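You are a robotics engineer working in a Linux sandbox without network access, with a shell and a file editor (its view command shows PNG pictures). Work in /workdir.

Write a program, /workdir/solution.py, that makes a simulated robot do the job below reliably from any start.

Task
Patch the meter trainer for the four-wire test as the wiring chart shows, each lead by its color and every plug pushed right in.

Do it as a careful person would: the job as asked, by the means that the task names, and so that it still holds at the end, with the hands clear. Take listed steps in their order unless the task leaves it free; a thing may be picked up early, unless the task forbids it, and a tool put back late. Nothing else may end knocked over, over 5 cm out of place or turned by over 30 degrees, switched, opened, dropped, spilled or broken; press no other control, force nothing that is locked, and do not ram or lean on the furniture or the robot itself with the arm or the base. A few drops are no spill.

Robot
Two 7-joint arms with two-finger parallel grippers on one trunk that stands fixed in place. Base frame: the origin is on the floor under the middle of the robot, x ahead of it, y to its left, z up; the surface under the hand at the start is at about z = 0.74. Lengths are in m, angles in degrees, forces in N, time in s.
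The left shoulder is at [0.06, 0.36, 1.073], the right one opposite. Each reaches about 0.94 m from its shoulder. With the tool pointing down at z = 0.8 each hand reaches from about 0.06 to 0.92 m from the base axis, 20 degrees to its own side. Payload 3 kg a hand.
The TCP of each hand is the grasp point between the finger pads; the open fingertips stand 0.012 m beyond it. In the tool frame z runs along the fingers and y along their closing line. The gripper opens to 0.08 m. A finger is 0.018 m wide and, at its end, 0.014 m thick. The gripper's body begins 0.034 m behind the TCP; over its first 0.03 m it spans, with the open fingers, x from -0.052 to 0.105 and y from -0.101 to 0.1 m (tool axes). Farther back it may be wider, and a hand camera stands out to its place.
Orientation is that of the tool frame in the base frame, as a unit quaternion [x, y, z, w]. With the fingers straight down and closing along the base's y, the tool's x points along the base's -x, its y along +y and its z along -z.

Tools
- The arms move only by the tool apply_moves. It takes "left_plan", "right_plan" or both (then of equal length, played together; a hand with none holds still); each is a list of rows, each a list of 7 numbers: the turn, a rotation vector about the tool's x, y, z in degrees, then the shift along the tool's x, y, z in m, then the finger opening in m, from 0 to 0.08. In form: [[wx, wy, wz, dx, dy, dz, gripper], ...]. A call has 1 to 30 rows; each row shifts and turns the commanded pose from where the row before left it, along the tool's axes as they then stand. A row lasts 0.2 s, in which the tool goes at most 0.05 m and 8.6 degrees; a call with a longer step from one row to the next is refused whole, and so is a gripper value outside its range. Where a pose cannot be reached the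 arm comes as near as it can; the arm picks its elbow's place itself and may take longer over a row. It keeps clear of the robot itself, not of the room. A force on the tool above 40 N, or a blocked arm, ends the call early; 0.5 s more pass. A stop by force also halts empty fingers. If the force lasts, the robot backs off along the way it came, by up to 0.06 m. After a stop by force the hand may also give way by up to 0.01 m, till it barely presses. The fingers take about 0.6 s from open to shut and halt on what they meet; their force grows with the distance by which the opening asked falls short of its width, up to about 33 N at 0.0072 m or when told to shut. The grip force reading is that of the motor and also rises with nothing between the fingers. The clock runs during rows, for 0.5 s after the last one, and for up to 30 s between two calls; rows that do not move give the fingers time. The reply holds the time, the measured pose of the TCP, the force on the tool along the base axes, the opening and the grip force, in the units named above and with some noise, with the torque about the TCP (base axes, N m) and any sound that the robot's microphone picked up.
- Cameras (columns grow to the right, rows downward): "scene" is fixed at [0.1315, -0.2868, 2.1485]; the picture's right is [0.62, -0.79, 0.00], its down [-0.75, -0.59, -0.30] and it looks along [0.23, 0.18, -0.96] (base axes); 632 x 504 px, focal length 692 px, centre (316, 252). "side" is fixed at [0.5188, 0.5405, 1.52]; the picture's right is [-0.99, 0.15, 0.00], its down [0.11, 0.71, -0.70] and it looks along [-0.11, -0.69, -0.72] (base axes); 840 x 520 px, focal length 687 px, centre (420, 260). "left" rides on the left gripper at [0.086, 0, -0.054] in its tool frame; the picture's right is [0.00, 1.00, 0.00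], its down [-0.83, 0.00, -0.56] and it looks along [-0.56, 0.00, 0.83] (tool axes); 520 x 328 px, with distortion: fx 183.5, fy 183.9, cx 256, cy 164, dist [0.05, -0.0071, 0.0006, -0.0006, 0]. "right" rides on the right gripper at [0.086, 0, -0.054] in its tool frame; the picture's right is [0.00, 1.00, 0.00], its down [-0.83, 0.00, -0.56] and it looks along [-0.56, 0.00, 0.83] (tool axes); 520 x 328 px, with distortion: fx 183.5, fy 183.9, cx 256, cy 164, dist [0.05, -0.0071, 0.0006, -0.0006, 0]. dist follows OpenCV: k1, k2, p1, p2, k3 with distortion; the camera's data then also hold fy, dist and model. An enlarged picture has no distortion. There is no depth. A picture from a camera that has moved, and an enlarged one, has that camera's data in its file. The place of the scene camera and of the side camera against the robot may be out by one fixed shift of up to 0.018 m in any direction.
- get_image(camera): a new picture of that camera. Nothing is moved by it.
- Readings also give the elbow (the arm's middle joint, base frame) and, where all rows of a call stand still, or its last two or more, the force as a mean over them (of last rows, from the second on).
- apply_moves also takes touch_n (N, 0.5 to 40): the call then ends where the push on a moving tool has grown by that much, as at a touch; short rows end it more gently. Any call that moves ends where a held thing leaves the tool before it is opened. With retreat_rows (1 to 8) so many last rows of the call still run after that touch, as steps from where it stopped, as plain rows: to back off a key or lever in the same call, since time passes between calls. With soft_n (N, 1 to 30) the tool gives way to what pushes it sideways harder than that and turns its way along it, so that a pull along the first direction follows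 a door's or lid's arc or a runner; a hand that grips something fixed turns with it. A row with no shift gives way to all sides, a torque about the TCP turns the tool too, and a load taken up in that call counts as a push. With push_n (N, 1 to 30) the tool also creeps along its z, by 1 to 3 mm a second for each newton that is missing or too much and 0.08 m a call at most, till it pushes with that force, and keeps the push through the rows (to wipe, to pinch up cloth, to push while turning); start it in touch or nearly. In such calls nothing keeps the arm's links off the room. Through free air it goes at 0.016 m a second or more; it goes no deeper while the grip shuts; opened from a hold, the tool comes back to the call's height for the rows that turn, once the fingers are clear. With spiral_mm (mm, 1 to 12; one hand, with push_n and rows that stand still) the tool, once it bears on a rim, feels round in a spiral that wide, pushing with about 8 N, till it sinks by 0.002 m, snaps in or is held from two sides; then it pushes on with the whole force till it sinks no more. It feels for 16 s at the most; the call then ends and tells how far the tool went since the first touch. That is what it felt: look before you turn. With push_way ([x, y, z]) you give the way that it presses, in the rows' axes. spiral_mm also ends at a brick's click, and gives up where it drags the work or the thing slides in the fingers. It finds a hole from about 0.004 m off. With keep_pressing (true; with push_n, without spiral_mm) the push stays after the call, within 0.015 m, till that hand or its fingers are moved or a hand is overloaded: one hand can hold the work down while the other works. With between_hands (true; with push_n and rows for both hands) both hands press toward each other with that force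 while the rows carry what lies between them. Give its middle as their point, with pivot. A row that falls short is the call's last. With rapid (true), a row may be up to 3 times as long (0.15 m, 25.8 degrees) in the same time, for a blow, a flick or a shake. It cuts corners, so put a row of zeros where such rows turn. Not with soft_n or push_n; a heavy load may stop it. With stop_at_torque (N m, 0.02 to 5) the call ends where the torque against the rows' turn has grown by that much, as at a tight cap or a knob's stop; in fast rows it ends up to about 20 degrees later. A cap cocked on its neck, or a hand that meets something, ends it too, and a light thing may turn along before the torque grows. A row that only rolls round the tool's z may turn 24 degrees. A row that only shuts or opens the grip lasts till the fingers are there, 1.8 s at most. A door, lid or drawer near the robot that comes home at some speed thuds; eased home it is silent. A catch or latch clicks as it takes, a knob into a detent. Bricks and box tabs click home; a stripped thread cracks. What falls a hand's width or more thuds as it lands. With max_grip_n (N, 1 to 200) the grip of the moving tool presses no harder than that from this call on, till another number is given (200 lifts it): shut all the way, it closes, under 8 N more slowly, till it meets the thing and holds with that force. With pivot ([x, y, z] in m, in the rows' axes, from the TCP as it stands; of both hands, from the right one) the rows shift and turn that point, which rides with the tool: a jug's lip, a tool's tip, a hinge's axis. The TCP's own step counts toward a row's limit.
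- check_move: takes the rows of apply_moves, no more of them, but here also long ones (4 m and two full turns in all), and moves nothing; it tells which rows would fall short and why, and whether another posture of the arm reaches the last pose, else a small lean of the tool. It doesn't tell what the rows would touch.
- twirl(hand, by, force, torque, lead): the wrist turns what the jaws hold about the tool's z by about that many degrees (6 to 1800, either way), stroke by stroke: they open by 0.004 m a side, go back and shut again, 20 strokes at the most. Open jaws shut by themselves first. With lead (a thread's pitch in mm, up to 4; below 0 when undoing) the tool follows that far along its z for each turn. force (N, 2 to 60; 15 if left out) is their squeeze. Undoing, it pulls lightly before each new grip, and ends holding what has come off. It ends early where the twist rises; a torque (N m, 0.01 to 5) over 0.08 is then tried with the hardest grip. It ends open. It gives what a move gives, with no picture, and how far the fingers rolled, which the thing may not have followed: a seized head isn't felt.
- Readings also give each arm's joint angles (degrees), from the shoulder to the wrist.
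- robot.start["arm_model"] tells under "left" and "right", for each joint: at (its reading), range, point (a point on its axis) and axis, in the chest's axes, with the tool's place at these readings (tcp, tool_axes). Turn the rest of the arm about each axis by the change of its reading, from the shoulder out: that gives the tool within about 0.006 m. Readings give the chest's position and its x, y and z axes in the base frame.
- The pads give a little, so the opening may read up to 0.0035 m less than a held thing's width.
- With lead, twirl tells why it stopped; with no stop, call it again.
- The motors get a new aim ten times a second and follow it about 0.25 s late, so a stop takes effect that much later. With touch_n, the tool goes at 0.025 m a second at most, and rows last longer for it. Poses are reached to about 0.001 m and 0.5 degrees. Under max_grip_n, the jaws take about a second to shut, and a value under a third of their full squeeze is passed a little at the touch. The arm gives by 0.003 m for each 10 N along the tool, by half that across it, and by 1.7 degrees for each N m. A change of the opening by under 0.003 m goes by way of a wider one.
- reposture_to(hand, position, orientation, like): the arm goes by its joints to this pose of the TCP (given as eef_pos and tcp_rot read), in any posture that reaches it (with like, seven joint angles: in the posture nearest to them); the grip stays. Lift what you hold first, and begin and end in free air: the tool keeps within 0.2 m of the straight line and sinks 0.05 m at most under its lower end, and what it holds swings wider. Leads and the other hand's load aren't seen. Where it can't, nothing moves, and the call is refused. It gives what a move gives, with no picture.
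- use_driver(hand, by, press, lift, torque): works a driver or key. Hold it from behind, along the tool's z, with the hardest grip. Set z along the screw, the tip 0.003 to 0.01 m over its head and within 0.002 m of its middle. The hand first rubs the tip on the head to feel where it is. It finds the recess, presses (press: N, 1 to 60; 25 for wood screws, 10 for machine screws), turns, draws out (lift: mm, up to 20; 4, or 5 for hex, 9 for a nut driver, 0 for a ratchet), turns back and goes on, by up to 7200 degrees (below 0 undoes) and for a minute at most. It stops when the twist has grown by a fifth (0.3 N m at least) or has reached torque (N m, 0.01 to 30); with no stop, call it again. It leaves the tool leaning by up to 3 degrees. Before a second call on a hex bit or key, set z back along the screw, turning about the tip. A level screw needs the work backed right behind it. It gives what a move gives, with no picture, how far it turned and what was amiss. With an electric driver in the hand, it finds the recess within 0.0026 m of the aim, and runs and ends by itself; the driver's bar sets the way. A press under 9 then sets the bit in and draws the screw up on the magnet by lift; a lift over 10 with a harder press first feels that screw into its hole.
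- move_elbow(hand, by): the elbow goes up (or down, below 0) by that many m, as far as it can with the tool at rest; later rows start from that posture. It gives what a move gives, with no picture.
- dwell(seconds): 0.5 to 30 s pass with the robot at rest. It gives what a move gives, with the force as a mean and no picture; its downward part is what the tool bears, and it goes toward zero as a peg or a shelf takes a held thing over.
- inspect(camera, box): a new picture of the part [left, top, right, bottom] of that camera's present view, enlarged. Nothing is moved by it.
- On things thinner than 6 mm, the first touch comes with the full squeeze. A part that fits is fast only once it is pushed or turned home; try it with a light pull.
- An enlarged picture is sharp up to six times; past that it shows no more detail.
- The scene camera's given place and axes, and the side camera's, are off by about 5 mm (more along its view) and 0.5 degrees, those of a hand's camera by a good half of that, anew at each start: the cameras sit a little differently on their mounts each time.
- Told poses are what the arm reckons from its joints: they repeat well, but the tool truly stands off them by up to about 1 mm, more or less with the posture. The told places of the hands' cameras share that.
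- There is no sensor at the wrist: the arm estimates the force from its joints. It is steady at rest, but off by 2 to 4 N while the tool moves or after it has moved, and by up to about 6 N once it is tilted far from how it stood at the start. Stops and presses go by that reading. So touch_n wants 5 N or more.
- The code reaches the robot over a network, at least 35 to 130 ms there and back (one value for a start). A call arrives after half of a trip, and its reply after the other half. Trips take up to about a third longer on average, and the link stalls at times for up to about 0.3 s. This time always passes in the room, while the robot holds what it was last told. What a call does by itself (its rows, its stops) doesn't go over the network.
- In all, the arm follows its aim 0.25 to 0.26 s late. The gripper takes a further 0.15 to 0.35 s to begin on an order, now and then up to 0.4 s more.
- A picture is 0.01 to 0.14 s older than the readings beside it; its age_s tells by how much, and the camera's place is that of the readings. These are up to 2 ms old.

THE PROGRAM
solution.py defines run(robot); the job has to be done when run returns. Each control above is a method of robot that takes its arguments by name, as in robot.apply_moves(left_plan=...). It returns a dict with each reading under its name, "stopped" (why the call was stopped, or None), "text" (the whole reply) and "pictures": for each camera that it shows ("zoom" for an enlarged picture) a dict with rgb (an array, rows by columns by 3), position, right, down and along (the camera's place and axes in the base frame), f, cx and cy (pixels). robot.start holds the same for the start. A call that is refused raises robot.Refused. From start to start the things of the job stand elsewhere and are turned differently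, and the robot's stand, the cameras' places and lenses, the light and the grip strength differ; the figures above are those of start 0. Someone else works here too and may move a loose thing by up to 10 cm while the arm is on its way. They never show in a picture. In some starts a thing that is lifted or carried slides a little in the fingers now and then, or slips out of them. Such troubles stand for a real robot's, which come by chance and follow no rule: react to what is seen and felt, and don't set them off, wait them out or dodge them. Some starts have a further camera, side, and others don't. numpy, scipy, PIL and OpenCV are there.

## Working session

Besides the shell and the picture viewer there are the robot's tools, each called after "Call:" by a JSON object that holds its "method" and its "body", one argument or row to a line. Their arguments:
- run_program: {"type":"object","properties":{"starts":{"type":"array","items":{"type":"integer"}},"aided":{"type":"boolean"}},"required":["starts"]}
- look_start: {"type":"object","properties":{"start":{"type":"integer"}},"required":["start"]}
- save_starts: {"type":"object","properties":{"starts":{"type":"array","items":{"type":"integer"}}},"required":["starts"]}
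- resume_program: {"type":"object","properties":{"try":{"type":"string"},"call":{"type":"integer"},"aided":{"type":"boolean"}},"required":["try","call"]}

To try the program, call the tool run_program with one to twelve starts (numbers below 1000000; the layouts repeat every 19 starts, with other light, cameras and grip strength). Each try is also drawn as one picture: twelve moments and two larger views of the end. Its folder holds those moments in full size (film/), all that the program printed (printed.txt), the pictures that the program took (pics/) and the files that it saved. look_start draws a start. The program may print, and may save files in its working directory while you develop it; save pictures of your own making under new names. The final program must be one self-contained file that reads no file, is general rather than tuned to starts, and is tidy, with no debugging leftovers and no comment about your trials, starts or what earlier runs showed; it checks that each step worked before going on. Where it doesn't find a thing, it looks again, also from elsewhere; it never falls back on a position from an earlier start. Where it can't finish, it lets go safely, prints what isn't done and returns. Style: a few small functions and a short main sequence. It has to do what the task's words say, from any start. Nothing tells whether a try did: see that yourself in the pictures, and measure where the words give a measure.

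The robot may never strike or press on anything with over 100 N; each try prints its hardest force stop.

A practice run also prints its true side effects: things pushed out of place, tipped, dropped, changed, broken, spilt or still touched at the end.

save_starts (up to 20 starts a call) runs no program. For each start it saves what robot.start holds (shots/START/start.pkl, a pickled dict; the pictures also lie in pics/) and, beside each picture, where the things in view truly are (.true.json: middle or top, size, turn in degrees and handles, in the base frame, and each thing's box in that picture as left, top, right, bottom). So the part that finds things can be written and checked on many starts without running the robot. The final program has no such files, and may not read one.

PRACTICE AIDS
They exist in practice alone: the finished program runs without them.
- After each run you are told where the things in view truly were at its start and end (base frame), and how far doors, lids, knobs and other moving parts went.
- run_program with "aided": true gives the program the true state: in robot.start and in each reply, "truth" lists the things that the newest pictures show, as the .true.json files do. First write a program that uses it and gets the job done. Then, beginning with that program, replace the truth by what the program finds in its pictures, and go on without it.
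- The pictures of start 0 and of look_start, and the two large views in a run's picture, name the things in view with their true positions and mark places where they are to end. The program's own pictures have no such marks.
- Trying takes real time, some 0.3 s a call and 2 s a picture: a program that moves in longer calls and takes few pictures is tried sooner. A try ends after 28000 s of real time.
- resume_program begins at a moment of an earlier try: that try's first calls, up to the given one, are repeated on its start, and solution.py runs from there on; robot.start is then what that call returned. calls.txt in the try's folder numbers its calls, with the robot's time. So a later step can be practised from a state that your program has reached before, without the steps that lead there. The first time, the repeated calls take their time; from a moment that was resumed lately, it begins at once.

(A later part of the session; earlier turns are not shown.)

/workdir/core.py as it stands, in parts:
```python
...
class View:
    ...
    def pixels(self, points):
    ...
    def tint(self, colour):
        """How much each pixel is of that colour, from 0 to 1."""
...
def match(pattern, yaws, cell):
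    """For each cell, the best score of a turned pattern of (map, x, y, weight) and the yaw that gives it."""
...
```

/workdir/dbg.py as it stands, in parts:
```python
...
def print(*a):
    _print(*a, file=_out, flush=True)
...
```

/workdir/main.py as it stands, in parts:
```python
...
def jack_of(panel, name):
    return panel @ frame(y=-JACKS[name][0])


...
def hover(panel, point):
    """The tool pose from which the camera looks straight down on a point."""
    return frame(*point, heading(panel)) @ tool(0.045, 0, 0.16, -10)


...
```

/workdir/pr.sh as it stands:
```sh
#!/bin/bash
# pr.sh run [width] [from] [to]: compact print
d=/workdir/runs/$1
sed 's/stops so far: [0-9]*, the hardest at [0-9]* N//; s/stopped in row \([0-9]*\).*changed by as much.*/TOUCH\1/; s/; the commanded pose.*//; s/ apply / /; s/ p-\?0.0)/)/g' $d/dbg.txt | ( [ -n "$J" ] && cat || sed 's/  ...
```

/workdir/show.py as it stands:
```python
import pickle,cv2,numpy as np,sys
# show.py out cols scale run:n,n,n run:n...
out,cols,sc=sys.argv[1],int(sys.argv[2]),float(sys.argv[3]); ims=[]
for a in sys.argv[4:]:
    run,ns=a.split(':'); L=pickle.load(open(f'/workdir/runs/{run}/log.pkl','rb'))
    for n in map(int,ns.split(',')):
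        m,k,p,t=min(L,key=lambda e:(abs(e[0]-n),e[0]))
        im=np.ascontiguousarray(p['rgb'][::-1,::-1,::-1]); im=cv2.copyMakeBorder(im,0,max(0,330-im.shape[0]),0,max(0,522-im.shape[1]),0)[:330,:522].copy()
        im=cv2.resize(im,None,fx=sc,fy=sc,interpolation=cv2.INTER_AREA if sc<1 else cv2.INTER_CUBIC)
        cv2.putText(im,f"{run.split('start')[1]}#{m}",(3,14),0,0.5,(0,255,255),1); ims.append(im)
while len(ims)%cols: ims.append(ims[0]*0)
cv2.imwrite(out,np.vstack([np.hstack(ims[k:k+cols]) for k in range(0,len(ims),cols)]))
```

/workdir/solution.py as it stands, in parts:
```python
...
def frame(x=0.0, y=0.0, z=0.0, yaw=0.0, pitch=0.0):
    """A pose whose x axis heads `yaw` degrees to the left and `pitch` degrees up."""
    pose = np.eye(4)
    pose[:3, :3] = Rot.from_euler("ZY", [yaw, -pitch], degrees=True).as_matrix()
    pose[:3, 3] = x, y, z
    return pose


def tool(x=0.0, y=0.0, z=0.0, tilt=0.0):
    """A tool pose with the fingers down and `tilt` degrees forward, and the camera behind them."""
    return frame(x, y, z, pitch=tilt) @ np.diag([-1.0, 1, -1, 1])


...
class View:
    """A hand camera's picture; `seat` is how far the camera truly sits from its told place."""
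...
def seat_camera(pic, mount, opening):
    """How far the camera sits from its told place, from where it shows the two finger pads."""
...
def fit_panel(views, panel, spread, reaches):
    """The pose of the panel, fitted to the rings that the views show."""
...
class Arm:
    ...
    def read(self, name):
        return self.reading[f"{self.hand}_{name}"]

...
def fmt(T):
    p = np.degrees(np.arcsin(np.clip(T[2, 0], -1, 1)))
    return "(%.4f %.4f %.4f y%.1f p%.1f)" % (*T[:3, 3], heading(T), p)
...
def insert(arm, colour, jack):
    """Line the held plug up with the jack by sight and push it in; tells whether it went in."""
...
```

```bash
cd /workdir; cat > dig.py <<'E'
import sys,re
# dig.py run... : one line per attempt
for run in sys.argv[1:]:
    print('==',run); cur=None; n=0
    def flush():
        cur and print(' '.join(cur)[:230])
    for l in open(f'/workdir/runs/{run}/dbg.txt'):
        m=re.match(r'\s+#(\d+)',l)
        if m:
            n=int(m.group(1))
            if cur is None: continue
            if 'check:' in l: cur.append('~'); continue
            if 'repos' in l: cur.append('REP'); continue
            if 'changed by as much' in l and 'snap' not in l: cur.append('T%s'%re.search(r"touch_n': (\d+)",l).group(1))
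            elif 'left the' in l or 'slipped' in l or 'lost' in l: cur.append('LOST')
            elif 'stopped' in l and 'snap' not in l: cur.append('STOP#%d'%n)
            if 'snap' in l: cur.append('snap')
            if 'thud' in l: cur.append('thud')
            w=float(re.search(r' w([\d.e-]+)',l).group(1))
            if 0.0015<w<0.0195 and abs(w-lw)>0.0012: cur.append('w%.1f'%(1000*w))
            lw=w
            continue
        t=l.split()
        if t[0]=='-----':
            flush(); cur=['#%d'%n,t[2][:3],t[4],'(%s)'%t[-1],t[8]]; lw=0
        elif cur is None: continue
        elif t[0]=='plug': cur.append('fit%s'%t[7])
        elif t[0]=='landing': cur.append('L'+re.sub(r'\s+',',',l[l.index('[')+1:l.index(']')].strip()).replace('0.0','.0'))
        elif t[0]=='held': cur.append('held[%.1f %.1f %s]%s'%(1000*float(t[1][1:]),1000*float(t[3]),t[5][:-1],t[6]))
        elif t[0]=='depth': cur.append('d'+t[1])
        elif t[0]=='seat': cur.append('seat%.1f/%s'%(-1000*float(t[3][1:]),t[8]))
        elif t[0]=='cable': cur.append('cable'+t[1]+'/'+t[2])
        elif t[0]=='draw': cur.append('DRAW')
        elif t[0]=='DONE': cur.append('OK')
        elif t[0]=='END': flush(); cur=None; print(l.strip())
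    flush()
E
python3 dig.py 016_start{20,21,24,28,30,35}
```

```text
== 016_start20
#8 red A (0) y-40.2 fit0.78 L0.,-0. w11.2 held[2.7 0.1 p-2.2]0.73 snap d15.3 seat0.4/0.69 OK
#31 red + (0) y-30.2 fit0.77 L0.,-0. w11.2 held[2.6 0.4 p-0.2]0.71 snap d14.4 seat0.2/0.71 OK
#53 blu S+ (0) y-10.2 fit0.77 L0.,-0. w11.2 held[2.8 -0.8 p-2.6]0.73 snap d16.2 seat0.6/0.74 OK
#75 blu V (0) y-20.2 fit0.79 L0.,-0. w11.1 held[2.5 -0.4 p-2.3]0.67 snap d16.2 seat0.6/0.73 OK
#97 gre S- (0) y-60.2 fit0.66 L-.03,.015 T6
#111 gre S- (0) y-50.2 fit0.55 L-.03,.015 w11.3 held[0.3 -0.7 p1.0]0.15
#130 gre COM (0) y-20.2 fit0.78 L0.,-0. w11.1 held[2.7 1.2 p-1.6]0.83 snap d17.6 seat-0.1/0.77 OK
#152 bla I- (0) y9.8 fit0.35
#159 yel I+ (0) y-40.2 fit0.78 L0.,-0. w11.2 held[2.3 0.1 p-1.2]0.56 snap d14.2 seat0.0/0.78 OK
#181 gre S- (0) y119.8 fit0.45 L0.,-.01 T6
#195 gre S- (0) y-50.2 fit0.79 L0.,-.01 w11.2 held[0.1 -0.7 p0.9]0.4 snap d10.3 seat0.0/0.76 OK
#217 bla I- (1) y9.8 cable1.0/0.008 DRAW w2.2
#231 yel COM (0) y49.8 ~ REP fit0.78 L0.,.015 w11.2 held[1.7 -0.1 p-1.3]0.56 snap d13.7 seat-0.0/0.79 OK
#256 bla I- (0) y-10.2 fit0.6 L-.015,-.01 w10.9 held[0.2 0.5 p1.0]0.21
#276 bla I- (0) y-10.2 fit0.42 L-.03,-.005 w11.1 held[0.0 0.5 p0.3]0.02
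#295 bla I- (1) y-10.2 cable1.0/0.001 DRAW T6
#308 bla I- (2) y9.8 fit0.55 L-.03,.01 T6
#322 bla I- (0) y-10.2 fit0.62 L0.,.01 T6
END 8 ['RESISTOR I-', 'SUPPLY -']
== 016_start21
#8 bla - (0) y10.1 fit0.67 L0.,-0. w10.9 held[1.1 0.5 p-1.1]0.46 snap d10.6 seat2.7/0.69 w10.9 T22 d9.8 d9.6 seat2.7/0.69 w10.9 T22 d11.0 STOP#45 d11.0 seat0.2/0.7 OK
#51 red A (0) y20.1 fit0.79 L0.,-0. w10.9 held[2.5 0.8 p1.3]0.62 snap d11.2 ~ REP seat2.8/0.71 w10.9 T22 d10.1 STOP#81 d10.3 seat1.7/0.72 OK
#87 red + (0) y-29.9 fit0.78 L0.,-0. w11.2 held[2.6 1.4 p1.7]0.69 snap d11.5 seat6.5/0.68 w10.9 T22 d6.6 d6.8 seat6.2/0.69 w11.2 T22 d6.4 d6.6 seat8.0/0.69 w11.2 T22 d5.3 STOP#133 d5.4
#137 red + (0) y0.1 fit0.55 L0.,-0. T8
#148 red + (0) y0.1 fit0.56 L-.015,-0. T8
#160 red + (1) y0.1 cable1.0/0.007 DRAW T6
#173 blu S+ (0) y-39.9 fit0.78 L0.,-0. w10.9 held[2.1 -0.4 p-5.1]0.58 T22 d-2.4 STOP#190 d7.1 seat8.5/0.74 w11.2 snap d9.2 seat1.8/0.71 OK
#206 red + (2) y0.1 fit0.39 L0.,-.005 T8
#217 red + (1) y0.1 cable1.0/0.042 DRAW T6
#230 blu V (0) y-39.9 fit0.78 L0.,-0. w10.9 held[1.6 0.4 p-1.1]0.73 snap d11.8 seat12.1/0.09
#252 blu V (0) y0.1 fit0.35 L0.,-0. T8
#263 blu V (0) y0.1 fit0.36 L0.,-0. T8
#274 blu V (1) y0.1 cable1.0/0.009 DRAW w2.1 STOP#285
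#288 blu V (0) y30.1 fit0.78 L0.,.01 w10.9 held[1.0 0.8 p-2.0]0.42 snap d10.0 seat2.2/0.71 w10.9 T22 d9.7 d9.4 seat11.7/0.2
#320 blu V (1) y0.1 cable1.0/0.01 DRAW T6
#333 red + (0) y10.1
#341 gre S- (0) y0.1 fit0.76 L0.,-0. w10.9 held[1.8 1.1 p-0.7]0.54 snap d11.1 seat13.3/0.11
#364 gre COM (0) y0.1 fit0.52 L-.015,-0. T8
END 3 ['AMMETER COM', 'RESISTOR I+', 'RESISTOR I-', 'RESISTOR S-', 'SUPPLY +', 'VOLTMETER COM', 'VOLTMETER V']
== 016_start24
#8 gre S- (0) y-0.0 fit0.8 L0.,-0. w10.9 held[2.1 0.4 p0.6]0.83 snap d16.7 seat0.0/0.77 OK
#31 gre COM (0) y10.0 fit0.78 L0.,-0. w10.9 held[1.5 1.0 p-0.3]0.6 snap d15.8 seat-0.0/0.78 OK
#53 bla I- (0) y30.0 fit0.54 L0.,-0. w10.9 held[1.9 1.1 p1.0]0.62 snap d16.1 seat-0.0/0.69 OK
#75 yel COM (0) y30.0 fit0.78 L0.,-0. w10.9 held[1.4 1.2 p1.6]0.71 snap d15.4 seat-0.1/0.77 OK
#97 yel I+ (0) y50.0 fit0.78 L0.,-0. w10.9 held[1.0 0.5 p-0.2]0.71 snap d14.7 seat-0.1/0.78 OK
#119 bla - (0) y50.0 fit0.46 L0.,-0. w10.9 held[1.6 0.2 p0.0]0.52 snap d15.3 seat-0.1/0.71 OK
#142 red A (0) y20.0 fit0.8 L0.,-0. w10.9 held[2.3 0.6 p0.4]0.77 snap d16.0 ~ REP seat-0.1/0.7 OK
#168 red + (0) y-60.0 fit0.79 L0.,-0. w10.9 held[1.6 0.7 p-1.4]0.75 snap d15.3 seat0.0/0.68 OK
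#190 blu S+ (0) y-30.0 fit0.78 L0.,-0. w10.9 held[1.5 0.9 p-0.4]0.83 snap d15.9 seat0.5/0.72 OK
#212 blu V (0) y-40.0 fit0.78 L0.,-0. w10.9 held[1.1 0.8 p-0.8]0.75 snap d15.3 seat0.4/0.71 OK
END 10 []
== 016_start28
#8 blu V (0) y0.0 fit0.77 L0.,-0. w11.0 held[2.3 0.9 p-0.4]0.83 snap d16.7 seat0.1/0.7 OK
#30 gre S- (0) y0.0 fit0.77 L0.,-0. T6
#44 gre S- (1) y0.0 cable1.0/0.0 DRAW w2.4
#58 gre COM (0) y-30.0 fit0.76 L0.,-.04 T6
#72 gre COM (1) y-30.0 cable0.71/0.016 DRAW T6 w2.6
#86 gre COM (0) y30.0 fit0.78 L0.,-0. w11.3 held[3.3 -0.3 p-3.9]0.83 snap d17.4 seat-0.0/0.76 OK
#108 bla I- (0) y0.0 fit0.75 L0.,-0. w11.0 held[1.5 -0.0 p-0.4]0.65 snap d16.8 seat-0.0/0.68 OK
#130 yel I+ (0) y-30.0 fit0.78 L0.,-0. w11.3 held[1.6 0.2 p-0.3]0.58 snap d13.9 seat-0.1/0.79 OK
#153 bla - (0) y10.0 fit0.78 L0.,-0. w11.3 held[1.8 0.3 p0.1]0.54 snap d15.9 seat-0.1/0.71 OK
#175 yel COM (0) y30.0 fit0.78 L0.,-0. w11.3 held[2.0 0.2 p-1.2]0.65 snap d14.7 seat-0.0/0.75 OK
#197 red A (0) y-30.0 fit0.76 L0.,-.01 T6
#211 red A (1) y-30.0 cable1.0/0.005 DRAW w2.4
#227 red A (0) y-40.0 fit0.76 L0.,.04 w11.5 held[0.2 1.7 p-0.7]0.4 T22 d-3.1 snap d10.5 seat-0.2/0.7 OK
#251 red + (1) y-30.0 cable1.0/0.003 DRAW w2.2
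#265 red + (0) y10.0 fit0.78 L0.,-0. w11.5 held[0.1 1.1 p-0.0]0.33 snap d12.5 seat0.3/0.69 OK
#287 gre S- (0) y70.0 fit0.73 L0.,.015 w11.3 held[0.8 1.0 p0.5]0.56 snap d13.2 seat-0.1/0.72 OK
#310 blu S+ (0) y0.0 fit0.78 L0.,-0. w11.0 held[2.5 0.0 p-0.4]0.73 snap d17.0 seat0.4/0.69 OK
END 10 []
== 016_start30
#8 red A (0) y30.5 ~ REP ~ fit0.78 L0.,-0. w11.2 held[1.2 0.7 p-0.8]0.54 snap d8.2 seat-0.8/0.05
#36 blu S+ (0) y30.5 fit0.78 L0.,-0. w11.2 held[2.6 0.4 p-0.4]0.65 snap d10.1 ~ REP seat5.4/0.69 w11.0 T22 d7.9 STOP#66 d8.4 seat4.9/0.69 w11.2 T22 d8.2 d8.2 seat11.0/0.11
#82 blu S+ (0) y0.5 fit0.38 L-.015,-0. T8
#93 red + (0) y-29.5 fit0.79 L0.,-0. w11.0 held[1.6 0.7 p-2.1]0.58 T22 d-1.5 snap d12.3 seat0.2/0.7 OK
#117 blu V (0) y-39.5 fit0.79 L0.,-0. w11.2 held[1.3 0.5 p2.3]0.56 snap d7.7 seat5.2/0.68 w11.2 T22 d8.3 d8.6 seat5.1/0.73 w11.0 T22 d7.2 d7.6 seat5.3/0.74 w11.0 T22 d7.0 STOP#164 d7.1
#168 blu S+ (1) y0.5 cable1.0/0.003 DRAW T6
#181 blu V (0) y0.5 fit0.38 L-.015,-0. T8
#192 blu V (1) y0.5 cable1.0/0.008 DRAW w2.2 STOP#203
#206 blu V (0) y0.5 fit0.73 L0.,-0. w11.5 held[-0.2 -0.8 p0.4]0.19 T22 d-5.4 STOP#222 d1.6 held[-0.4 -0.7 p-0.7]0.21 T22 d-5.4 STOP#227 d1.6 held[-0.3 0.1 p-1.0]0.27 T22 d-5.1 STOP#232 d1.5
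#239 blu V (0) y10.5 fit0.79 L0.,-0. w11.2 held[0.2 0.7 p-0.8]0.4 snap d7.3 seat5.2/0.74 w11.2 T22 d6.8 STOP#265 d6.8 seat5.1/0.75 w11.2 T22 d8.0 d8.2 seat4.8/0.72 w11.2 T22 d8.9 d9.1
#289 gre S- (0) y0.5 fit0.76 L0.,-0. w11.2 held[1.1 0.4 p1.5]0.54 snap d9.3 seat4.3/0.77 w11.0 T22 d8.5 d9.0 seat4.3/0.73 w11.2 T22 d8.9 d9.4 seat4.6/0.74 w11.2 T22 d8.8 d8.9
#339 blu S+ (2) y0.5 fit0.53 L-.015,-0. T8
#350 gre COM (0) y170.5 fit0.48 L-.015,-.01 T8
#361 gre COM (0) y0.5 fit0.66 L-.015,-0. T8
#372 gre S- (0) y0.5 fit0.76 L0.,-0. w11.0
#390 bla I- (0) y40.5 fit0.6 L0.,-.01 w11.2 held[1.3 0.6 p-0.7]0.46 snap d9.8 seat5.3/0.7 w11.2 T22 d7.5 d8.0 seat5.8/0.67 w11.2 T22 d7.4 d7.8 seat3.9/0.58 w11.2 T22 d9.2 STOP#436 d9.4
#440 red A (0) y0.5
#448 red A (0) y0.5 fit0.39 L0.,-.005 T8
END 1 ['AMMETER A', 'AMMETER COM', 'RESISTOR I+', 'RESISTOR I-', 'RESISTOR S+', 'RESISTOR S-', 'SUPPLY -', 'VOLTMETER COM', 'VOLTMETER V']
== 016_start35
#8 blu V (0) y9.9 fit0.8 L0.,-0. w11.0 held[2.2 0.4 p-0.9]0.83 snap d12.7 seat2.6/0.72 w11.0 T22 d10.2 STOP#34 d10.0 seat2.6/0.7 w11.0 T22 d11.0 d11.1 seat1.8/0.66 OK
#50 gre S- (0) y-10.1 fit0.77 L0.,-0. w11.0 held[1.8 0.5 p-4.6]0.44 snap d12.6 seat2.5/0.74 w11.0 T22 d10.6 STOP#76 d10.7 seat12.2/0.12
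#82 red A (0) y9.9 fit0.79 L0.,-0. w11.0 held[1.7 -0.4 p-0.9]0.62
#103 gre S- (0) y-20.1 ~ REP fit0.78 L0.,-0. w11.0 T8
#124 red A (0) y59.9 fit0.78 L0.,-0. w11.0 held[1.7 -0.5 p-1.0]0.6 snap d12.0 seat8.1/0.14
#146 yel COM (0) y29.9 fit0.78 L0.,-0. w11.0 held[1.0 1.2 p-0.1]0.67 snap d11.1 seat2.0/0.8 w11.0 T22 d10.7 d10.7 seat2.0/0.78 w11.0 T22 d11.1 STOP#183 d10.7 seat2.0/0.77 w11.0 T22 d10.5 d10.4
#197 yel I+ (0) y-0.1 fit0.39 L0.,-.01 T8
#208 yel I+ (1) y-0.1 cable0.93/0.007 DRAW
#221 yel COM (0) y29.9 fit0.78 L0.,-0. w11.0
#239 yel I+ (0) y-30.1 fit0.64 L0.,-.01 T6
#253 yel I+ (0) y179.9 fit0.55 L0.,-.01 T6
#267 yel I+ (0) y-20.1 fit0.34
#274 yel I+ (1) y-20.1 cable0.85/0.004 DRAW T6
#287 bla I- (0) y-10.1 fit0.35
#295 yel I+ (0) y-30.1 fit0.77 L0.,-.01 T6
#309 bla I- (1) y139.9 cable0.79/0.077 DRAW T6 w5.7
#323 yel COM (1) y-0.1 cable0.89/0.025 DRAW STOP#330 w14.0 T6
#336 bla - (0) y39.9 fit0.56 L0.,.01
END 1 ['AMMETER A', 'AMMETER COM', 'RESISTOR I+', 'RESISTOR I-', 'RESISTOR S+', 'RESISTOR S-', 'SUPPLY +', 'SUPPLY -', 'VOLTMETER COM']
```

```bash
cd /workdir; ./pr.sh 016_start21 215 20 50; echo; ./pr.sh 016_start30 215 300 322; ./pr.sh 016_start24 200 20 30
```

```text
   #20 t27 r [0.6144, 0.0793, 0.7775] F[-0.2, -0.3, -1.1] w0.0109  
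held (0.0011 0.0002 0.0005 y-0.3 p-1.1) 0.46 prior (0.6208 0.0794 0.7647 y0.3) ([0.622, 0.079, 0.764], 0.0, 90) jack (0.0000 -0.0008 0.0010 y-0.0) 0.83
   #22 t28 r [0.6284, 0.077, 0.7932] F[-1.9, -0.5, -3.2] w0.0109  
   #23 t31 r [0.6441, 0.0782, 0.7928] F[-1.0, -1.7, -2.6] w0.0109 {'touch_n': 22} heard: snap | TOUCH7
depth 10.6
   #24 t32 r [0.6446, 0.0771, 0.7928] F[-0.7, -0.5, -2.1] w0.022  
   #25 t33 r [0.6239, 0.0777, 0.827] F[-0.8, -0.2, -1.4] w0.022  
   #26 t34 r [0.6242, 0.0773, 0.92] F[0.7, -0.5, -3.7] w0.022  
   #27 t37 r [0.4505, -0.5493, 1.001] F[1.2, -0.7, 0.5] w0.022  
   #29 t40 l [0.7002, 0.0785, 0.9342] F[1.1, 0.9, 1.7] w0.0801  
seat SUPPLY - (-0.0027 -0.0009 -0.0001 y-0.1) 0.69 ref (-0.0131 0.0002 0.0000 y0.0) ([0.652, 0.078, 0.78], 0.0, 91)
   #31 t43 l [0.6266, 0.0791, 0.8281] F[1.9, 2.6, -0.2] w0.0224  
   #32 t45 l [0.6445, 0.0789, 0.7919] F[2.2, 2.6, -2.4] w0.0224 {'touch_n': 8} 
   #33 t46 l [0.6445, 0.0786, 0.7922] F[1.5, 2.2, -1.0] w0.0109  
   #34 t48 l [0.6445, 0.0787, 0.7921] F[1.7, 1.9, -1.2] w0.0109 {'touch_n': 22} TOUCH4
depth 9.8
   #35 t65 l [0.6445, 0.0794, 0.7928] F[-7.7, -6.9, 0.3] w0.0109 {'push_n': 25, 'spiral_mm': 4} the left tool went since the first touch: [0.0002, 0.001, 0.0006]
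depth 9.6
   #36 t67 l [0.6444, 0.0794, 0.7927] F[1.4, 1.3, -0.6] w0.022  
   #37 t68 l [0.6294, 0.0852, 0.8274] F[0.6, 1.3, 1.0] w0.022  
   #38 t68 l [0.629, 0.0849, 0.9205] F[2.7, 1.2, 0.0] w0.022  
   #39 t70 l [0.7011, 0.0776, 0.9405] F[0.0, 1.3, 1.1] w0.022  
seat SUPPLY - (-0.0027 0.0002 -0.0000 y-0.2 p0.1) 0.69 ref (-0.0131 -0.0001 0.0000 y0.0) ([0.652, 0.078, 0.78], -1.0, 90)
   #41 t72 l [0.6245, 0.0786, 0.8274] F[0.9, 1.9, -1.1] w0.022  
   #42 t75 l [0.6458, 0.0795, 0.7921] F[1.8, 2.2, 0.6] w0.022 {'touch_n': 8} 
   #43 t76 l [0.6456, 0.0791, 0.7921] F[1.2, 2.1, 1.0] w0.0109  
   #44 t77 l [0.6458, 0.0788, 0.7922] F[1.0, 1.4, 0.9] w0.0109 {'touch_n': 22} TOUCH3
depth 11.0
   #45 t85 l [0.6458, 0.0792, 0.7923] F[1.1, 0.8, -0.1] w0.0109 {'push_n': 25, 'spiral_mm': 4} the left tool went since the first touch: [-0.0001, 0.0005, 0.0001] | stopped in row 2 (left hand): it sank and bears ag
depth 11.0
   #46 t87 l [0.6458, 0.0793, 0.7924] F[1.6, 1.0, 0.5] w0.022  
   #47 t88 l [0.6263, 0.0794, 0.8267] F[1.3, 2.7, -1.8] w0.022  
   #48 t89 l [0.6267, 0.0784, 0.9203] F[2.7, 3.0, 0.7] w0.022  
   #49 t90 l [0.7006, 0.0786, 0.9392] F[1.0, 2.8, 1.8] w0.022  
seat SUPPLY - (-0.0002 0.0003 -0.0000 y-0.3) 0.7 ref (-0.0155 -0.0003 -0.0000 y0.0) ([0.652, 0.078, 0.78], -1.0, 90)
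DONE SUPPLY -

   #300 t533 r [0.6119, 0.1039, 0.7946] F[-4.6, -0.1, 0.7] w0.0112  head pan, tilt: [0.0, 47.3] | 
   #301 t536 r [0.6663, -0.1069, 0.7759] F[-4.2, -0.3, 0.0] w0.011  head pan, tilt: [0.0, 47.3] | 
held (0.0011 0.0001 0.0004 y-0.2 p1.5) 0.54 prior (0.6734 -0.1068 0.7616 y0.5 p-0.2) ([0.673, -0.107, 0.763], 0.0, 92) jack (-0.0000 -0.0026 -0.0002 y-0.0) 0.76
   #303 t537 r [0.6829, -0.1098, 0.7923] F[-2.7, -0.4, -0.6] w0.011  head pan, tilt: [0.0, 47.3] | 
   #304 t539 r [0.6964, -0.1088, 0.7929] F[-4.3, -0.7, 1.2] w0.011 {'touch_n': 22} head pan, tilt: [0.0, 47.3] | heard: snap |  | TOUCH6
depth 9.3
   #305 t540 r [0.6963, -0.1099, 0.7918] F[-3.3, -1.0, 0.6] w0.022  head pan, tilt: [0.0, 47.3] | 
   #306 t541 r [0.6772, -0.1091, 0.8276] F[-2.0, -0.2, 0.9] w0.022  head pan, tilt: [0.0, 47.3] | 
   #307 t542 r [0.6775, -0.1105, 0.9188] F[-3.2, 0.4, -1.8] w0.022  head pan, tilt: [0.0, 47.3] | 
   #309 t544 r [0.7536, -0.1057, 0.9402] F[-3.4, -0.1, 2.6] w0.022  head pan, tilt: [0.0, 47.3] | 
seat RESISTOR S- (-0.0043 -0.0018 -0.0001 y-0.2 p0.4) 0.77 ref (-0.0148 -0.0006 -0.0000 y-0.0) ([0.702, -0.109, 0.78], 0.0, 91)
   #311 t546 r [0.6769, -0.106, 0.8277] F[-3.2, 1.1, 1.0] w0.022  head pan, tilt: [0.0, 47.3] | 
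   #312 t548 r [0.6966, -0.1071, 0.7918] F[-2.4, -1.0, 2.6] w0.022 {'touch_n': 8} head pan, tilt: [0.0, 47.3] | 
   #313 t550 r [0.6963, -0.1084, 0.7915] F[-2.6, -3.9, 2.0] w0.011  head pan, tilt: [0.0, 47.3] | 
   #314 t551 r [0.6965, -0.1082, 0.7917] F[-5.1, -4.5, 2.7] w0.011 {'touch_n': 22} head pan, tilt: [0.0, 47.3] |  | TOUCH4
depth 8.5
   #315 t568 r [0.697, -0.1086, 0.7919] F[-13.9, 0.0, 2.6] w0.011 {'push_n': 25, 'spiral_mm': 4} the right tool went since the first touch: [0.0005, -0.0001, 0.0003] | head pan, tilt: [0.0, 47.3] | 
depth 9.0
   #316 t571 r [0.697, -0.1087, 0.7919] F[-4.3, -0.2, 1.5] w0.022  head pan, tilt: [0.0, 47.3] | 
   #317 t572 r [0.6803, -0.1101, 0.8267] F[-2.1, -0.3, 1.4] w0.022  head pan, tilt: [0.0, 47.3] | 
   #318 t572 r [0.6791, -0.1088, 0.9197] F[-3.6, 0.7, 0.8] w0.022  head pan, tilt: [0.0, 47.3] | 
   #319 t574 r [0.7544, -0.107, 0.9404] F[-4.7, 0.1, 0.4] w0.022  head pan, tilt: [0.0, 47.3] | 
seat RESISTOR S- (-0.0043 -0.0022 -0.0000 y-0.1) 0.73 ref (-0.0149 0.0003 -0.0000 y0.0) ([0.702, -0.109, 0.78], 0.0, 90)
   #321 t576 r [0.6768, -0.1064, 0.8277] F[-2.9, 0.5, 1.0] w0.022  head pan, tilt: [0.0, 47.3] | 
   #322 t578 r [0.6966, -0.1066, 0.7916] F[-3.5, -0.4, 0.1] w0.022 {'touch_n': 8} head pan, tilt: [0.0, 47.3] | 
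   #20 t30 r [0.5896, -0.088, 0.794] F[2.0, 1.2, -0.4] w0.0109  
   #21 t33 r [0.6115, -0.2602, 0.7773] F[1.0, 0.3, -0.6] w0.0109  
held (0.0021 0.0001 0.0004 y-0.2 p0.6) 0.83 prior (0.6182 -0.2602 0.7642 y-0.0 p0.2) ([0.617, -0.261, 0.764], -1.0, 91) jack (0.0000 0.0024 0.0018 y-0.0) 0.91
   #23 t34 r [0.6254, -0.258, 0.7941] F[1.8, 2.5, 0.1] w0.0109  
   #24 t36 r [0.6466, -0.2583, 0.7937] F[-14.6, 0.1, -1.5] w0.0109 {'touch_n': 22} heard: snap
depth 16.7
   #25 t38 r [0.6466, -0.2583, 0.7937] F[0.9, 0.7, -2.2] w0.0221  
   #26 t39 r [0.6317, -0.2585, 0.8292] F[2.9, 1.1, -0.8] w0.0221  
   #27 t41 r [0.6336, -0.2576, 0.919] F[0.7, 0.6, -0.3] w0.0221  
   #29 t44 r [0.6963, -0.2621, 0.9409] F[0.9, -2.2, 0.1] w0.0221  
seat RESISTOR S- (-0.0000 0.0001 -0.0000 y0.0) 0.77 ref (-0.0121 0.0020 -0.0000 y0.0) ([0.652, -0.259, 0.78], 0.0, 90)
DONE RESISTOR S-
```

```bash
cd /workdir; J=1 ./pr.sh 016_start35 230 92 99 | sed 's/head pan[^|]*|//'; J=1 ./pr.sh 016_start35 230 231 236| sed 's/head pan[^|]*|//';  J=1 ./pr.sh 016_start30 230 381 386| sed 's/head pan[^|]*|//'; J=1 ./pr.sh 016_start20 230 267 272| sed 's/head pan[^|]*|//'; python3 show.py tmp/a.png 4 0.72 016_start20:98,103,117,124,158,187,262,269,282,289,314,328
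```

```text
   #92 t148 r [0.5484, -0.2381, 0.7595] F[1.5, 0.7, -0.5] w0.011 J[-4, 38, 21, 145, 18, -32, -24]  
   #93 t149 r [0.5288, -0.2445, 0.7944] F[0.5, 1.7, -0.2] w0.011 J[-5, 30, 22, 151, 18, -31, -22]  
   #94 t154 r [0.6157, 0.0288, 0.7782] F[-0.1, 1.0, 0.5] w0.011 J[50, 63, -11, 64, 159, -33, -117]  
held (0.0017 0.0002 -0.0004 y0.2 p-0.9) 0.62 prior (0.6224 0.0287 0.7651 y-0.4 p-0.1) ([0.622, 0.029, 0.764], 0.0, 90) jack (0.0000 0.0002 0.0006 y-0.0) 0.83
   #96 t155 r [0.622, 0.0267, 0.7855] F[0.5, 1.2, -0.8] w0.011 J[50, 63, -12, 64, 160, -34, -118]  
   #97 t156 r [0.552, 0.0269, 0.8087] F[0.6, 1.7, -0.3] w0.011 J[59, 50, -13, 86, 151, -28, -104]  
   #98 t158 r [0.5523, 0.0272, 0.7631] F[1.3, 0.5, 1.3] w0.011 J[58, 56, -10, 84, 143, -26, -95] {'touch_n': 8} 
   #99 t159 r [0.5522, 0.0272, 0.7631] F[1.4, 0.3, 1.8] w0.022 J[58, 56, -10, 84, 143, -26, -95]  
   #231 t373 l [0.5941, 0.1207, 0.7599] F[-0.3, 1.7, 0.7] w0.011 J[67, 47, -39, 127, -10, 1, 78]  
   #232 t374 l [0.5772, 0.1114, 0.7942] F[-0.6, 2.2, -1.6] w0.011 J[73, 41, -42, 130, -11, 5, 77]  
   #233 t378 l [0.606, -0.0194, 0.7821] F[-24.1, 3.7, 13.7] w0.011 J[64, 47, -30, 114, -13, 1, 59]  
   #234 t379 l [0.5613, -0.0155, 0.8037] F[0.4, 1.4, -1.3] w0.011 J[73, 41, -35, 123, -13, 0, 62]  
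   #235 t381 l [0.5519, -0.0189, 0.7653] F[2.1, 1.9, 4.9] w0.011 J[73, 47, -34, 122, -11, -3, 64] {'touch_n': 8} 
   #236 t383 l [0.5522, -0.0187, 0.7663] F[-0.2, 1.6, 0.3] w0.022 J[73, 47, -34, 122, -11, -3, 64]  
   #381 t684 r [0.6454, 0.0182, 0.7589] F[-3.7, -0.6, 0.1] w0.02 J[79, 66, -44, 100, 58, 14, 11] {'touch_n': 6}  
   #382 t685 r [0.6454, 0.0181, 0.7588] F[-3.0, -0.6, 0.4] w0.011 J[79, 66, -44, 100, 58, 14, 11]   
   #383 t686 r [0.6263, 0.0185, 0.7945] F[-2.0, 0.2, -0.6] w0.011 J[84, 61, -47, 106, 56, 16, 12]   
   #384 t689 r [0.6631, -0.1065, 0.7838] F[-20.3, -3.5, 18.3] w0.0115 J[60, 50, -28, 110, 70, 1, -25]   
   #385 t690 r [0.6097, -0.1068, 0.802] F[-4.2, 0.7, -1.2] w0.0112 J[64, 42, -28, 120, 71, -2, -26]   
   #386 t692 r [0.6045, -0.1064, 0.7643] F[-3.4, -0.1, -0.7] w0.0112 J[46, 44, -7, 116, 74, -14, -36] {'touch_n': 8}  
   #267 t347 r [0.4818, -0.0901, 0.7936] F[-0.3, 3.4, -4.0] w0.0109 J[87, 39, -54, 143, -40, -12, 93]  
   #268 t349 r [0.5614, -0.12, 0.7771] F[-0.5, 0.2, -1.7] w0.0109 J[67, 44, -45, 133, -41, -17, 80]  
held (0.0002 0.0006 0.0005 y-1.0 p1.0) 0.21 prior (0.5682 -0.1198 0.7631 y-0.0 p-0.1) ([0.585, -0.12, 0.766], 1.0, 94) jack (0.0000 0.0002 -0.0004 y-0.0) 0.88
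   #270 t350 r [0.5689, -0.1196, 0.7931] F[-17.7, 1.3, 2.2] w0.0108 J[64, 40, -43, 133, -44, -14, 79]  
   #271 t351 r [0.5047, -0.1202, 0.8083] F[-1.4, 1.5, -1.1] w0.0108 J[84, 40, -57, 144, -42, -20, 84]  
   #272 t354 r [0.498, -0.1189, 0.7636] F[0.7, 1.1, 0.6] w0.0108 J[82, 49, -53, 143, -36, -25, 85] {'touch_n': 8} 
```

View /workdir/tmp/a.png

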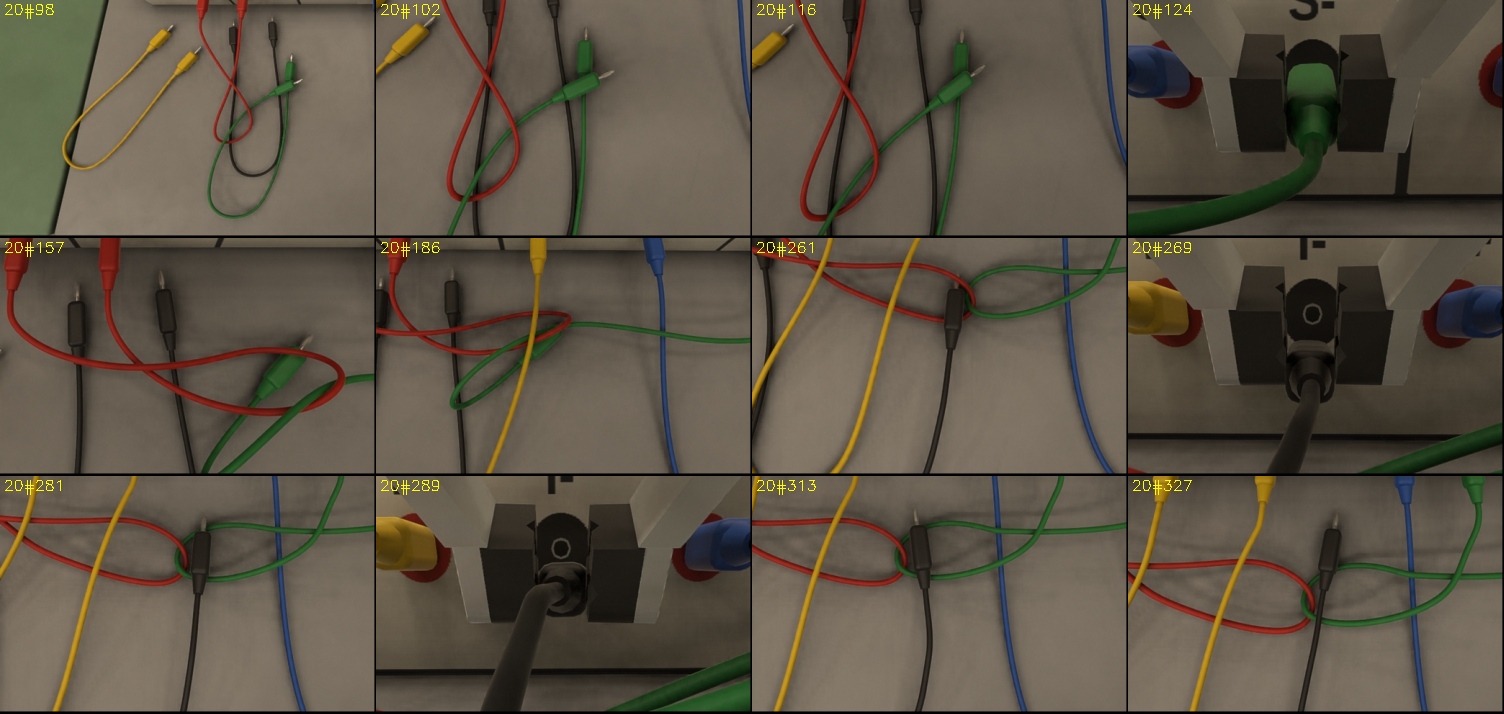

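```bash
cd /workdir; cat > tmp/data.py <<'E'
import sys,pickle,os,re,glob; sys.path.insert(0,'/workdir')
import solution
from solution import *
import builtins
print=builtins.print
solution.print=lambda *a:None
class _S:
    def true_plug(self,*a): return None
solution.SPY=_S()
LAY=pickle.load(open('/workdir/tmp/lay.pkl','rb')); LAY[6]=(0.565,0.222,None)
def mount_of(pic):
    # tool in the camera's frame, from the task's figures
    return None
class Run:
    def __init__(s,name):
        s.name=name; d=f'/workdir/runs/{name}'; s.L=pickle.load(open(d+'/log.pkl','rb')); s.D={e[0]:e for e in s.L}
        s.start=int(name.split('start')[1]); x,y,_=LAY[s.start%19]; s.panel=frame(x,y,0.7795)
        s.lines=open(d+'/dbg.txt').read().split('\n')
        s.seat={}; s.mount={}
        for n,k,p,t in s.L[:4]:
            if 'box' in k:
                h=k['camera']; tcp=s.tcp(n); R=tool(pitch=0) if 0 else tool(*tcp,20)
                j=__import__('json').load(open(f'{d}/pics/000_{h}.json'))
                s.mount[h]=inv(View(p).told)@R
                s.seat[h]=seat_camera(p,s.mount[h],0.08)[0]
    def tcp(s,n):
        best=None
        for l in s.lines:
            m=re.match(r'\s+#(\d+) t\d+ \w+ \w (\[[^]]*\])',l)
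            if m and int(m.group(1))<n: best=eval(m.group(2))
        return best
    def view(s,n):
        _,k,p,t=s.D[n]; return View(p,s.seat[k['camera']])
    def plugs(s,n,colour):
        t=s.D[n][3]; t=t['things'] if isinstance(t,dict) else t
        return [o for o in t or [] if o['name']==colour+' banana plug']
    def events(s,word):
        """(picture number, line tokens, colour, jack name) of each log line that begins with word"""
        out=[]; n=0; col=name=None
        for l in s.lines:
            m=re.match(r'\s+#(\d+)',l)
            if m: n=int(m.group(1))
            t=l.split()
            if t and t[0]=='-----': col,name=t[2],t[3]+' '+t[4]
            if t and t[0]==word: out.append((min(k for k in s.D if k>n),t,col,name))
        return out
E
cat > tmp/o5.py <<'E'
from data import *
import json
for st in (20,21,24,28,30,35):
    r=Run(f'016_start{st}')
    print(st,'seat',{h:np.round(1000*v,1).tolist() for h,v in r.seat.items()}, [l for l in r.lines if l.startswith('panel')][0], fmt(r.panel))
    ns=[e[0] for e in r.L]
    first=[r.view(n) for n in (3,6)]
    for lab,vs in (('first',first),('survey',[r.view(n) for n in ns[4:6]])):
        for sp in (1e-5,0.01):
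            p,sh=fit_panel(vs,r.panel,[.01,.01,sp,2],(5,3,2)); print('   ',lab,sp,fmt(inv(r.panel)@p),round(sh,2))
E
cd tmp; python3 o5.py; cat ../runs/016_start30/pics/000_right.json | tr -d ' \n' | cut -c1-600
```

```text
20 seat {'left': [-1.7, -1.4, -0.7, 0.0, -0.0, 3.2], 'right': [1.7, -4.1, 5.9, 0.0, 0.0, 1.3]} panel (0.6162 0.1726 0.7795 y-0.2 p0.0) 0.98 0.89 (0.6150 0.1720 0.7795 y0.0 p0.0)
    first 1e-05 (0.0023 0.0003 -0.0000 y-0.3 p0.0) 0.88
    first 0.01 (0.0023 0.0003 0.0000 y-0.3 p0.0) 0.88
    survey 1e-05 (0.0000 0.0000 0.0000 y0.0 p0.0) 0.0
    survey 0.01 (0.0000 0.0000 0.0000 y0.0 p0.0) 0.0
21 seat {'left': [-3.1, -2.0, 0.0, 0.0, -0.0, 2.6], 'right': [-0.4, 4.5, 8.5, -0.0, 0.0, 0.4]} panel (0.6686 0.1216 0.7795 y0.1 p0.0) 0.97 0.72 (0.6650 0.1220 0.7795 y0.0 p0.0)
    first 1e-05 (0.0037 -0.0006 0.0000 y0.1 p0.0) 0.75
    first 0.01 (0.0033 -0.0004 0.0005 y0.1 p0.0) 0.75
    survey 1e-05 (0.0000 0.0000 0.0000 y0.0 p0.0) 0.0
    survey 0.01 (0.0000 0.0000 0.0000 y0.0 p0.0) 0.0
24 seat {'left': [1.0, 0.6, -1.0, 0.0, 0.0, 3.3], 'right': [-1.4, -1.2, -2.1, 0.0, -0.0, 1.0]} panel (0.6658 0.1209 0.7795 y-0.0 p0.0) 0.98 0.82 (0.6650 0.1220 0.7795 y0.0 p0.0)
    first 1e-05 (0.0004 -0.0013 0.0000 y0.1 p0.0) 0.94
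    first 0.01 (-0.0008 -0.0009 0.0016 y0.1 p0.0) 0.97
    survey 1e-05 (0.0000 0.0000 0.0000 y0.0 p0.0) 0.0
    survey 0.01 (0.0000 0.0000 0.0000 y0.0 p0.0) 0.0
28 seat {'left': [3.0, 1.0, -2.3, 0.0, 0.0, -0.6], 'right': [0.0, 3.2, -1.0, -0.0, 0.0, 0.2]} panel (0.7154 0.2736 0.7795 y0.0 p0.0) 0.99 0.91 (0.7150 0.2720 0.7795 y0.0 p0.0)
    first 1e-05 (0.0011 0.0012 0.0000 y-0.2 p0.0) 0.9
    first 0.01 (0.0001 0.0012 0.0019 y-0.2 p0.0) 0.9
    survey 1e-05 (0.0000 0.0000 0.0000 y0.0 p0.0) 0.0
    survey 0.01 (0.0000 0.0000 0.0000 y0.0 p0.0) 0.0
30 seat {'left': [-0.7, -2.2, -8.1, 0.0, -0.0, -2.0], 'right': [3.0, -1.4, -9.4, 0.0, 0.0, 4.6]} panel (0.7187 0.2750 0.7795 y0.5 p0.0) 0.98 0.85 (0.7150 0.2720 0.7795 y0.0 p0.0)
    first 1e-05 (0.0049 0.0025 0.0000 y0.3 p0.0) 0.93
    first 0.01 (0.0035 0.0023 0.0015 y0.5 p0.0) 0.88
    survey 1e-05 (0.0000 0.0000 0.0000 y0.0 p0.0) 0.0
    survey 0.01 (0.0000 0.0000 0.0000 y0.0 p0.0) 0.0
35 seat {'left': [-0.7, -1.4, 4.3, 0.0, 0.0, 3.8], 'right': [-0.8, -0.9, -4.5, -0.0, 0.0, 0.2]} panel (0.6697 0.1706 0.7795 y-0.1 p0.0) 0.97 0.91 (0.6650 0.1720 0.7795 y0.0 p0.0)
    first 1e-05 (0.0027 -0.0005 -0.0000 y-0.2 p0.0) 0.93
    first 0.01 (0.0046 -0.0014 -0.0013 y-0.3 p0.0) 0.95
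    survey 1e-05 (0.0000 0.0000 0.0000 y0.0 p0.0) 0.0
    survey 0.01 (0.0000 0.0000 0.0000 y0.0 p0.0) 0.0
{"position":[0.5827,-0.1975,1.1412],"right":[-0.0008,1.0,0.0014],"down":[0.8268,-0.0001,0.5624],"along":[0.5624,0.0016,-0.8268],"f":183.5,"cx":256.0,"cy":164.0,"fy":183.9,"dist":[0.05,-0.0071,0.0006,-0.0006,0],"model":"radial","age_s":0.017}
```

```bash
cd /workdir/tmp; cat >> data.py <<'E'
def parse_pose(t):
    return frame(float(t[0][1:]),float(t[1]),float(t[2]),float(t[3][1:].rstrip(')')))
def hover_cases(runs):
    C=[]
    for name in runs:
        r=Run(name); n=0; rough=None
        for l in r.lines:
            m=re.match(r'\s+#(\d+)',l)
            if m: n=int(m.group(1))
            t=l.split()
            if t and t[0]=='-----': col=t[2]; rough=parse_pose(t[5:9])
            if t and t[0]=='plug':
                k=min(k for k in r.D if k>n); T=r.plugs(k,col)
                true=min(T,key=lambda o:np.linalg.norm(o['centre'][:2]-rough[:2,3])) if T else None
                C.append((r.start,k,col,r.view(k).pic,r.seat[r.D[k][1]['camera']],rough,true))
    return C
def held_cases(runs):
    C=[]
    for name in runs:
        r=Run(name)
        for k,t,col,nm in r.events('held'):
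            v=r.view(k); tcp=v.told@r.mount[r.D[k][1]['camera']]; T=r.plugs(k,col)
            true=min(T,key=lambda o:np.linalg.norm(o['centre']-tcp[:3,3])) if T else None
            C.append((r.start,k,col,v.pic,r.seat[r.D[k][1]['camera']],tcp,true,jack_of(r.panel,nm)))
    return C
if __name__=='__main__':
    runs=[os.path.basename(p) for a in sys.argv[1:] for p in sorted(glob.glob(f'/workdir/runs/{a}_start*'))]
    pickle.dump(hover_cases(runs),open('/workdir/tmp/hover.pkl','wb')); pickle.dump(held_cases(runs),open('/workdir/tmp/held.pkl','wb'))
E
python3 data.py 016; cat > o6.py <<'E'
from data import *
C=pickle.load(open('hover.pkl','rb')); ims=[]
for st,k,col,pic,seat,rough,true in C:
    if col!='black': continue
    v=View(pic,seat); c=v.pixels(rough[:3,3]).astype(int); c=np.clip(c,(60,85),(459,241))
    sl=np.s_[c[1]-85:c[1]+85,c[0]-60:c[0]+60]
    a=np.clip(v.rgb[sl][...,::-1]*1.6,0,255).astype(np.uint8); b=cv2.cvtColor((255*v.tint('black')[sl]).astype(np.uint8),cv2.COLOR_GRAY2BGR)
    im=np.vstack([a[::-1,::-1],b[::-1,::-1]]).copy(); cv2.putText(im,f'{st}#{k}',(2,12),0,0.4,(0,255,255)); ims.append(im)
cv2.imwrite('a.png',np.hstack(ims[:12])); print(len(C),len(ims))
E
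python3 o6.py
```

```text
81 13
```

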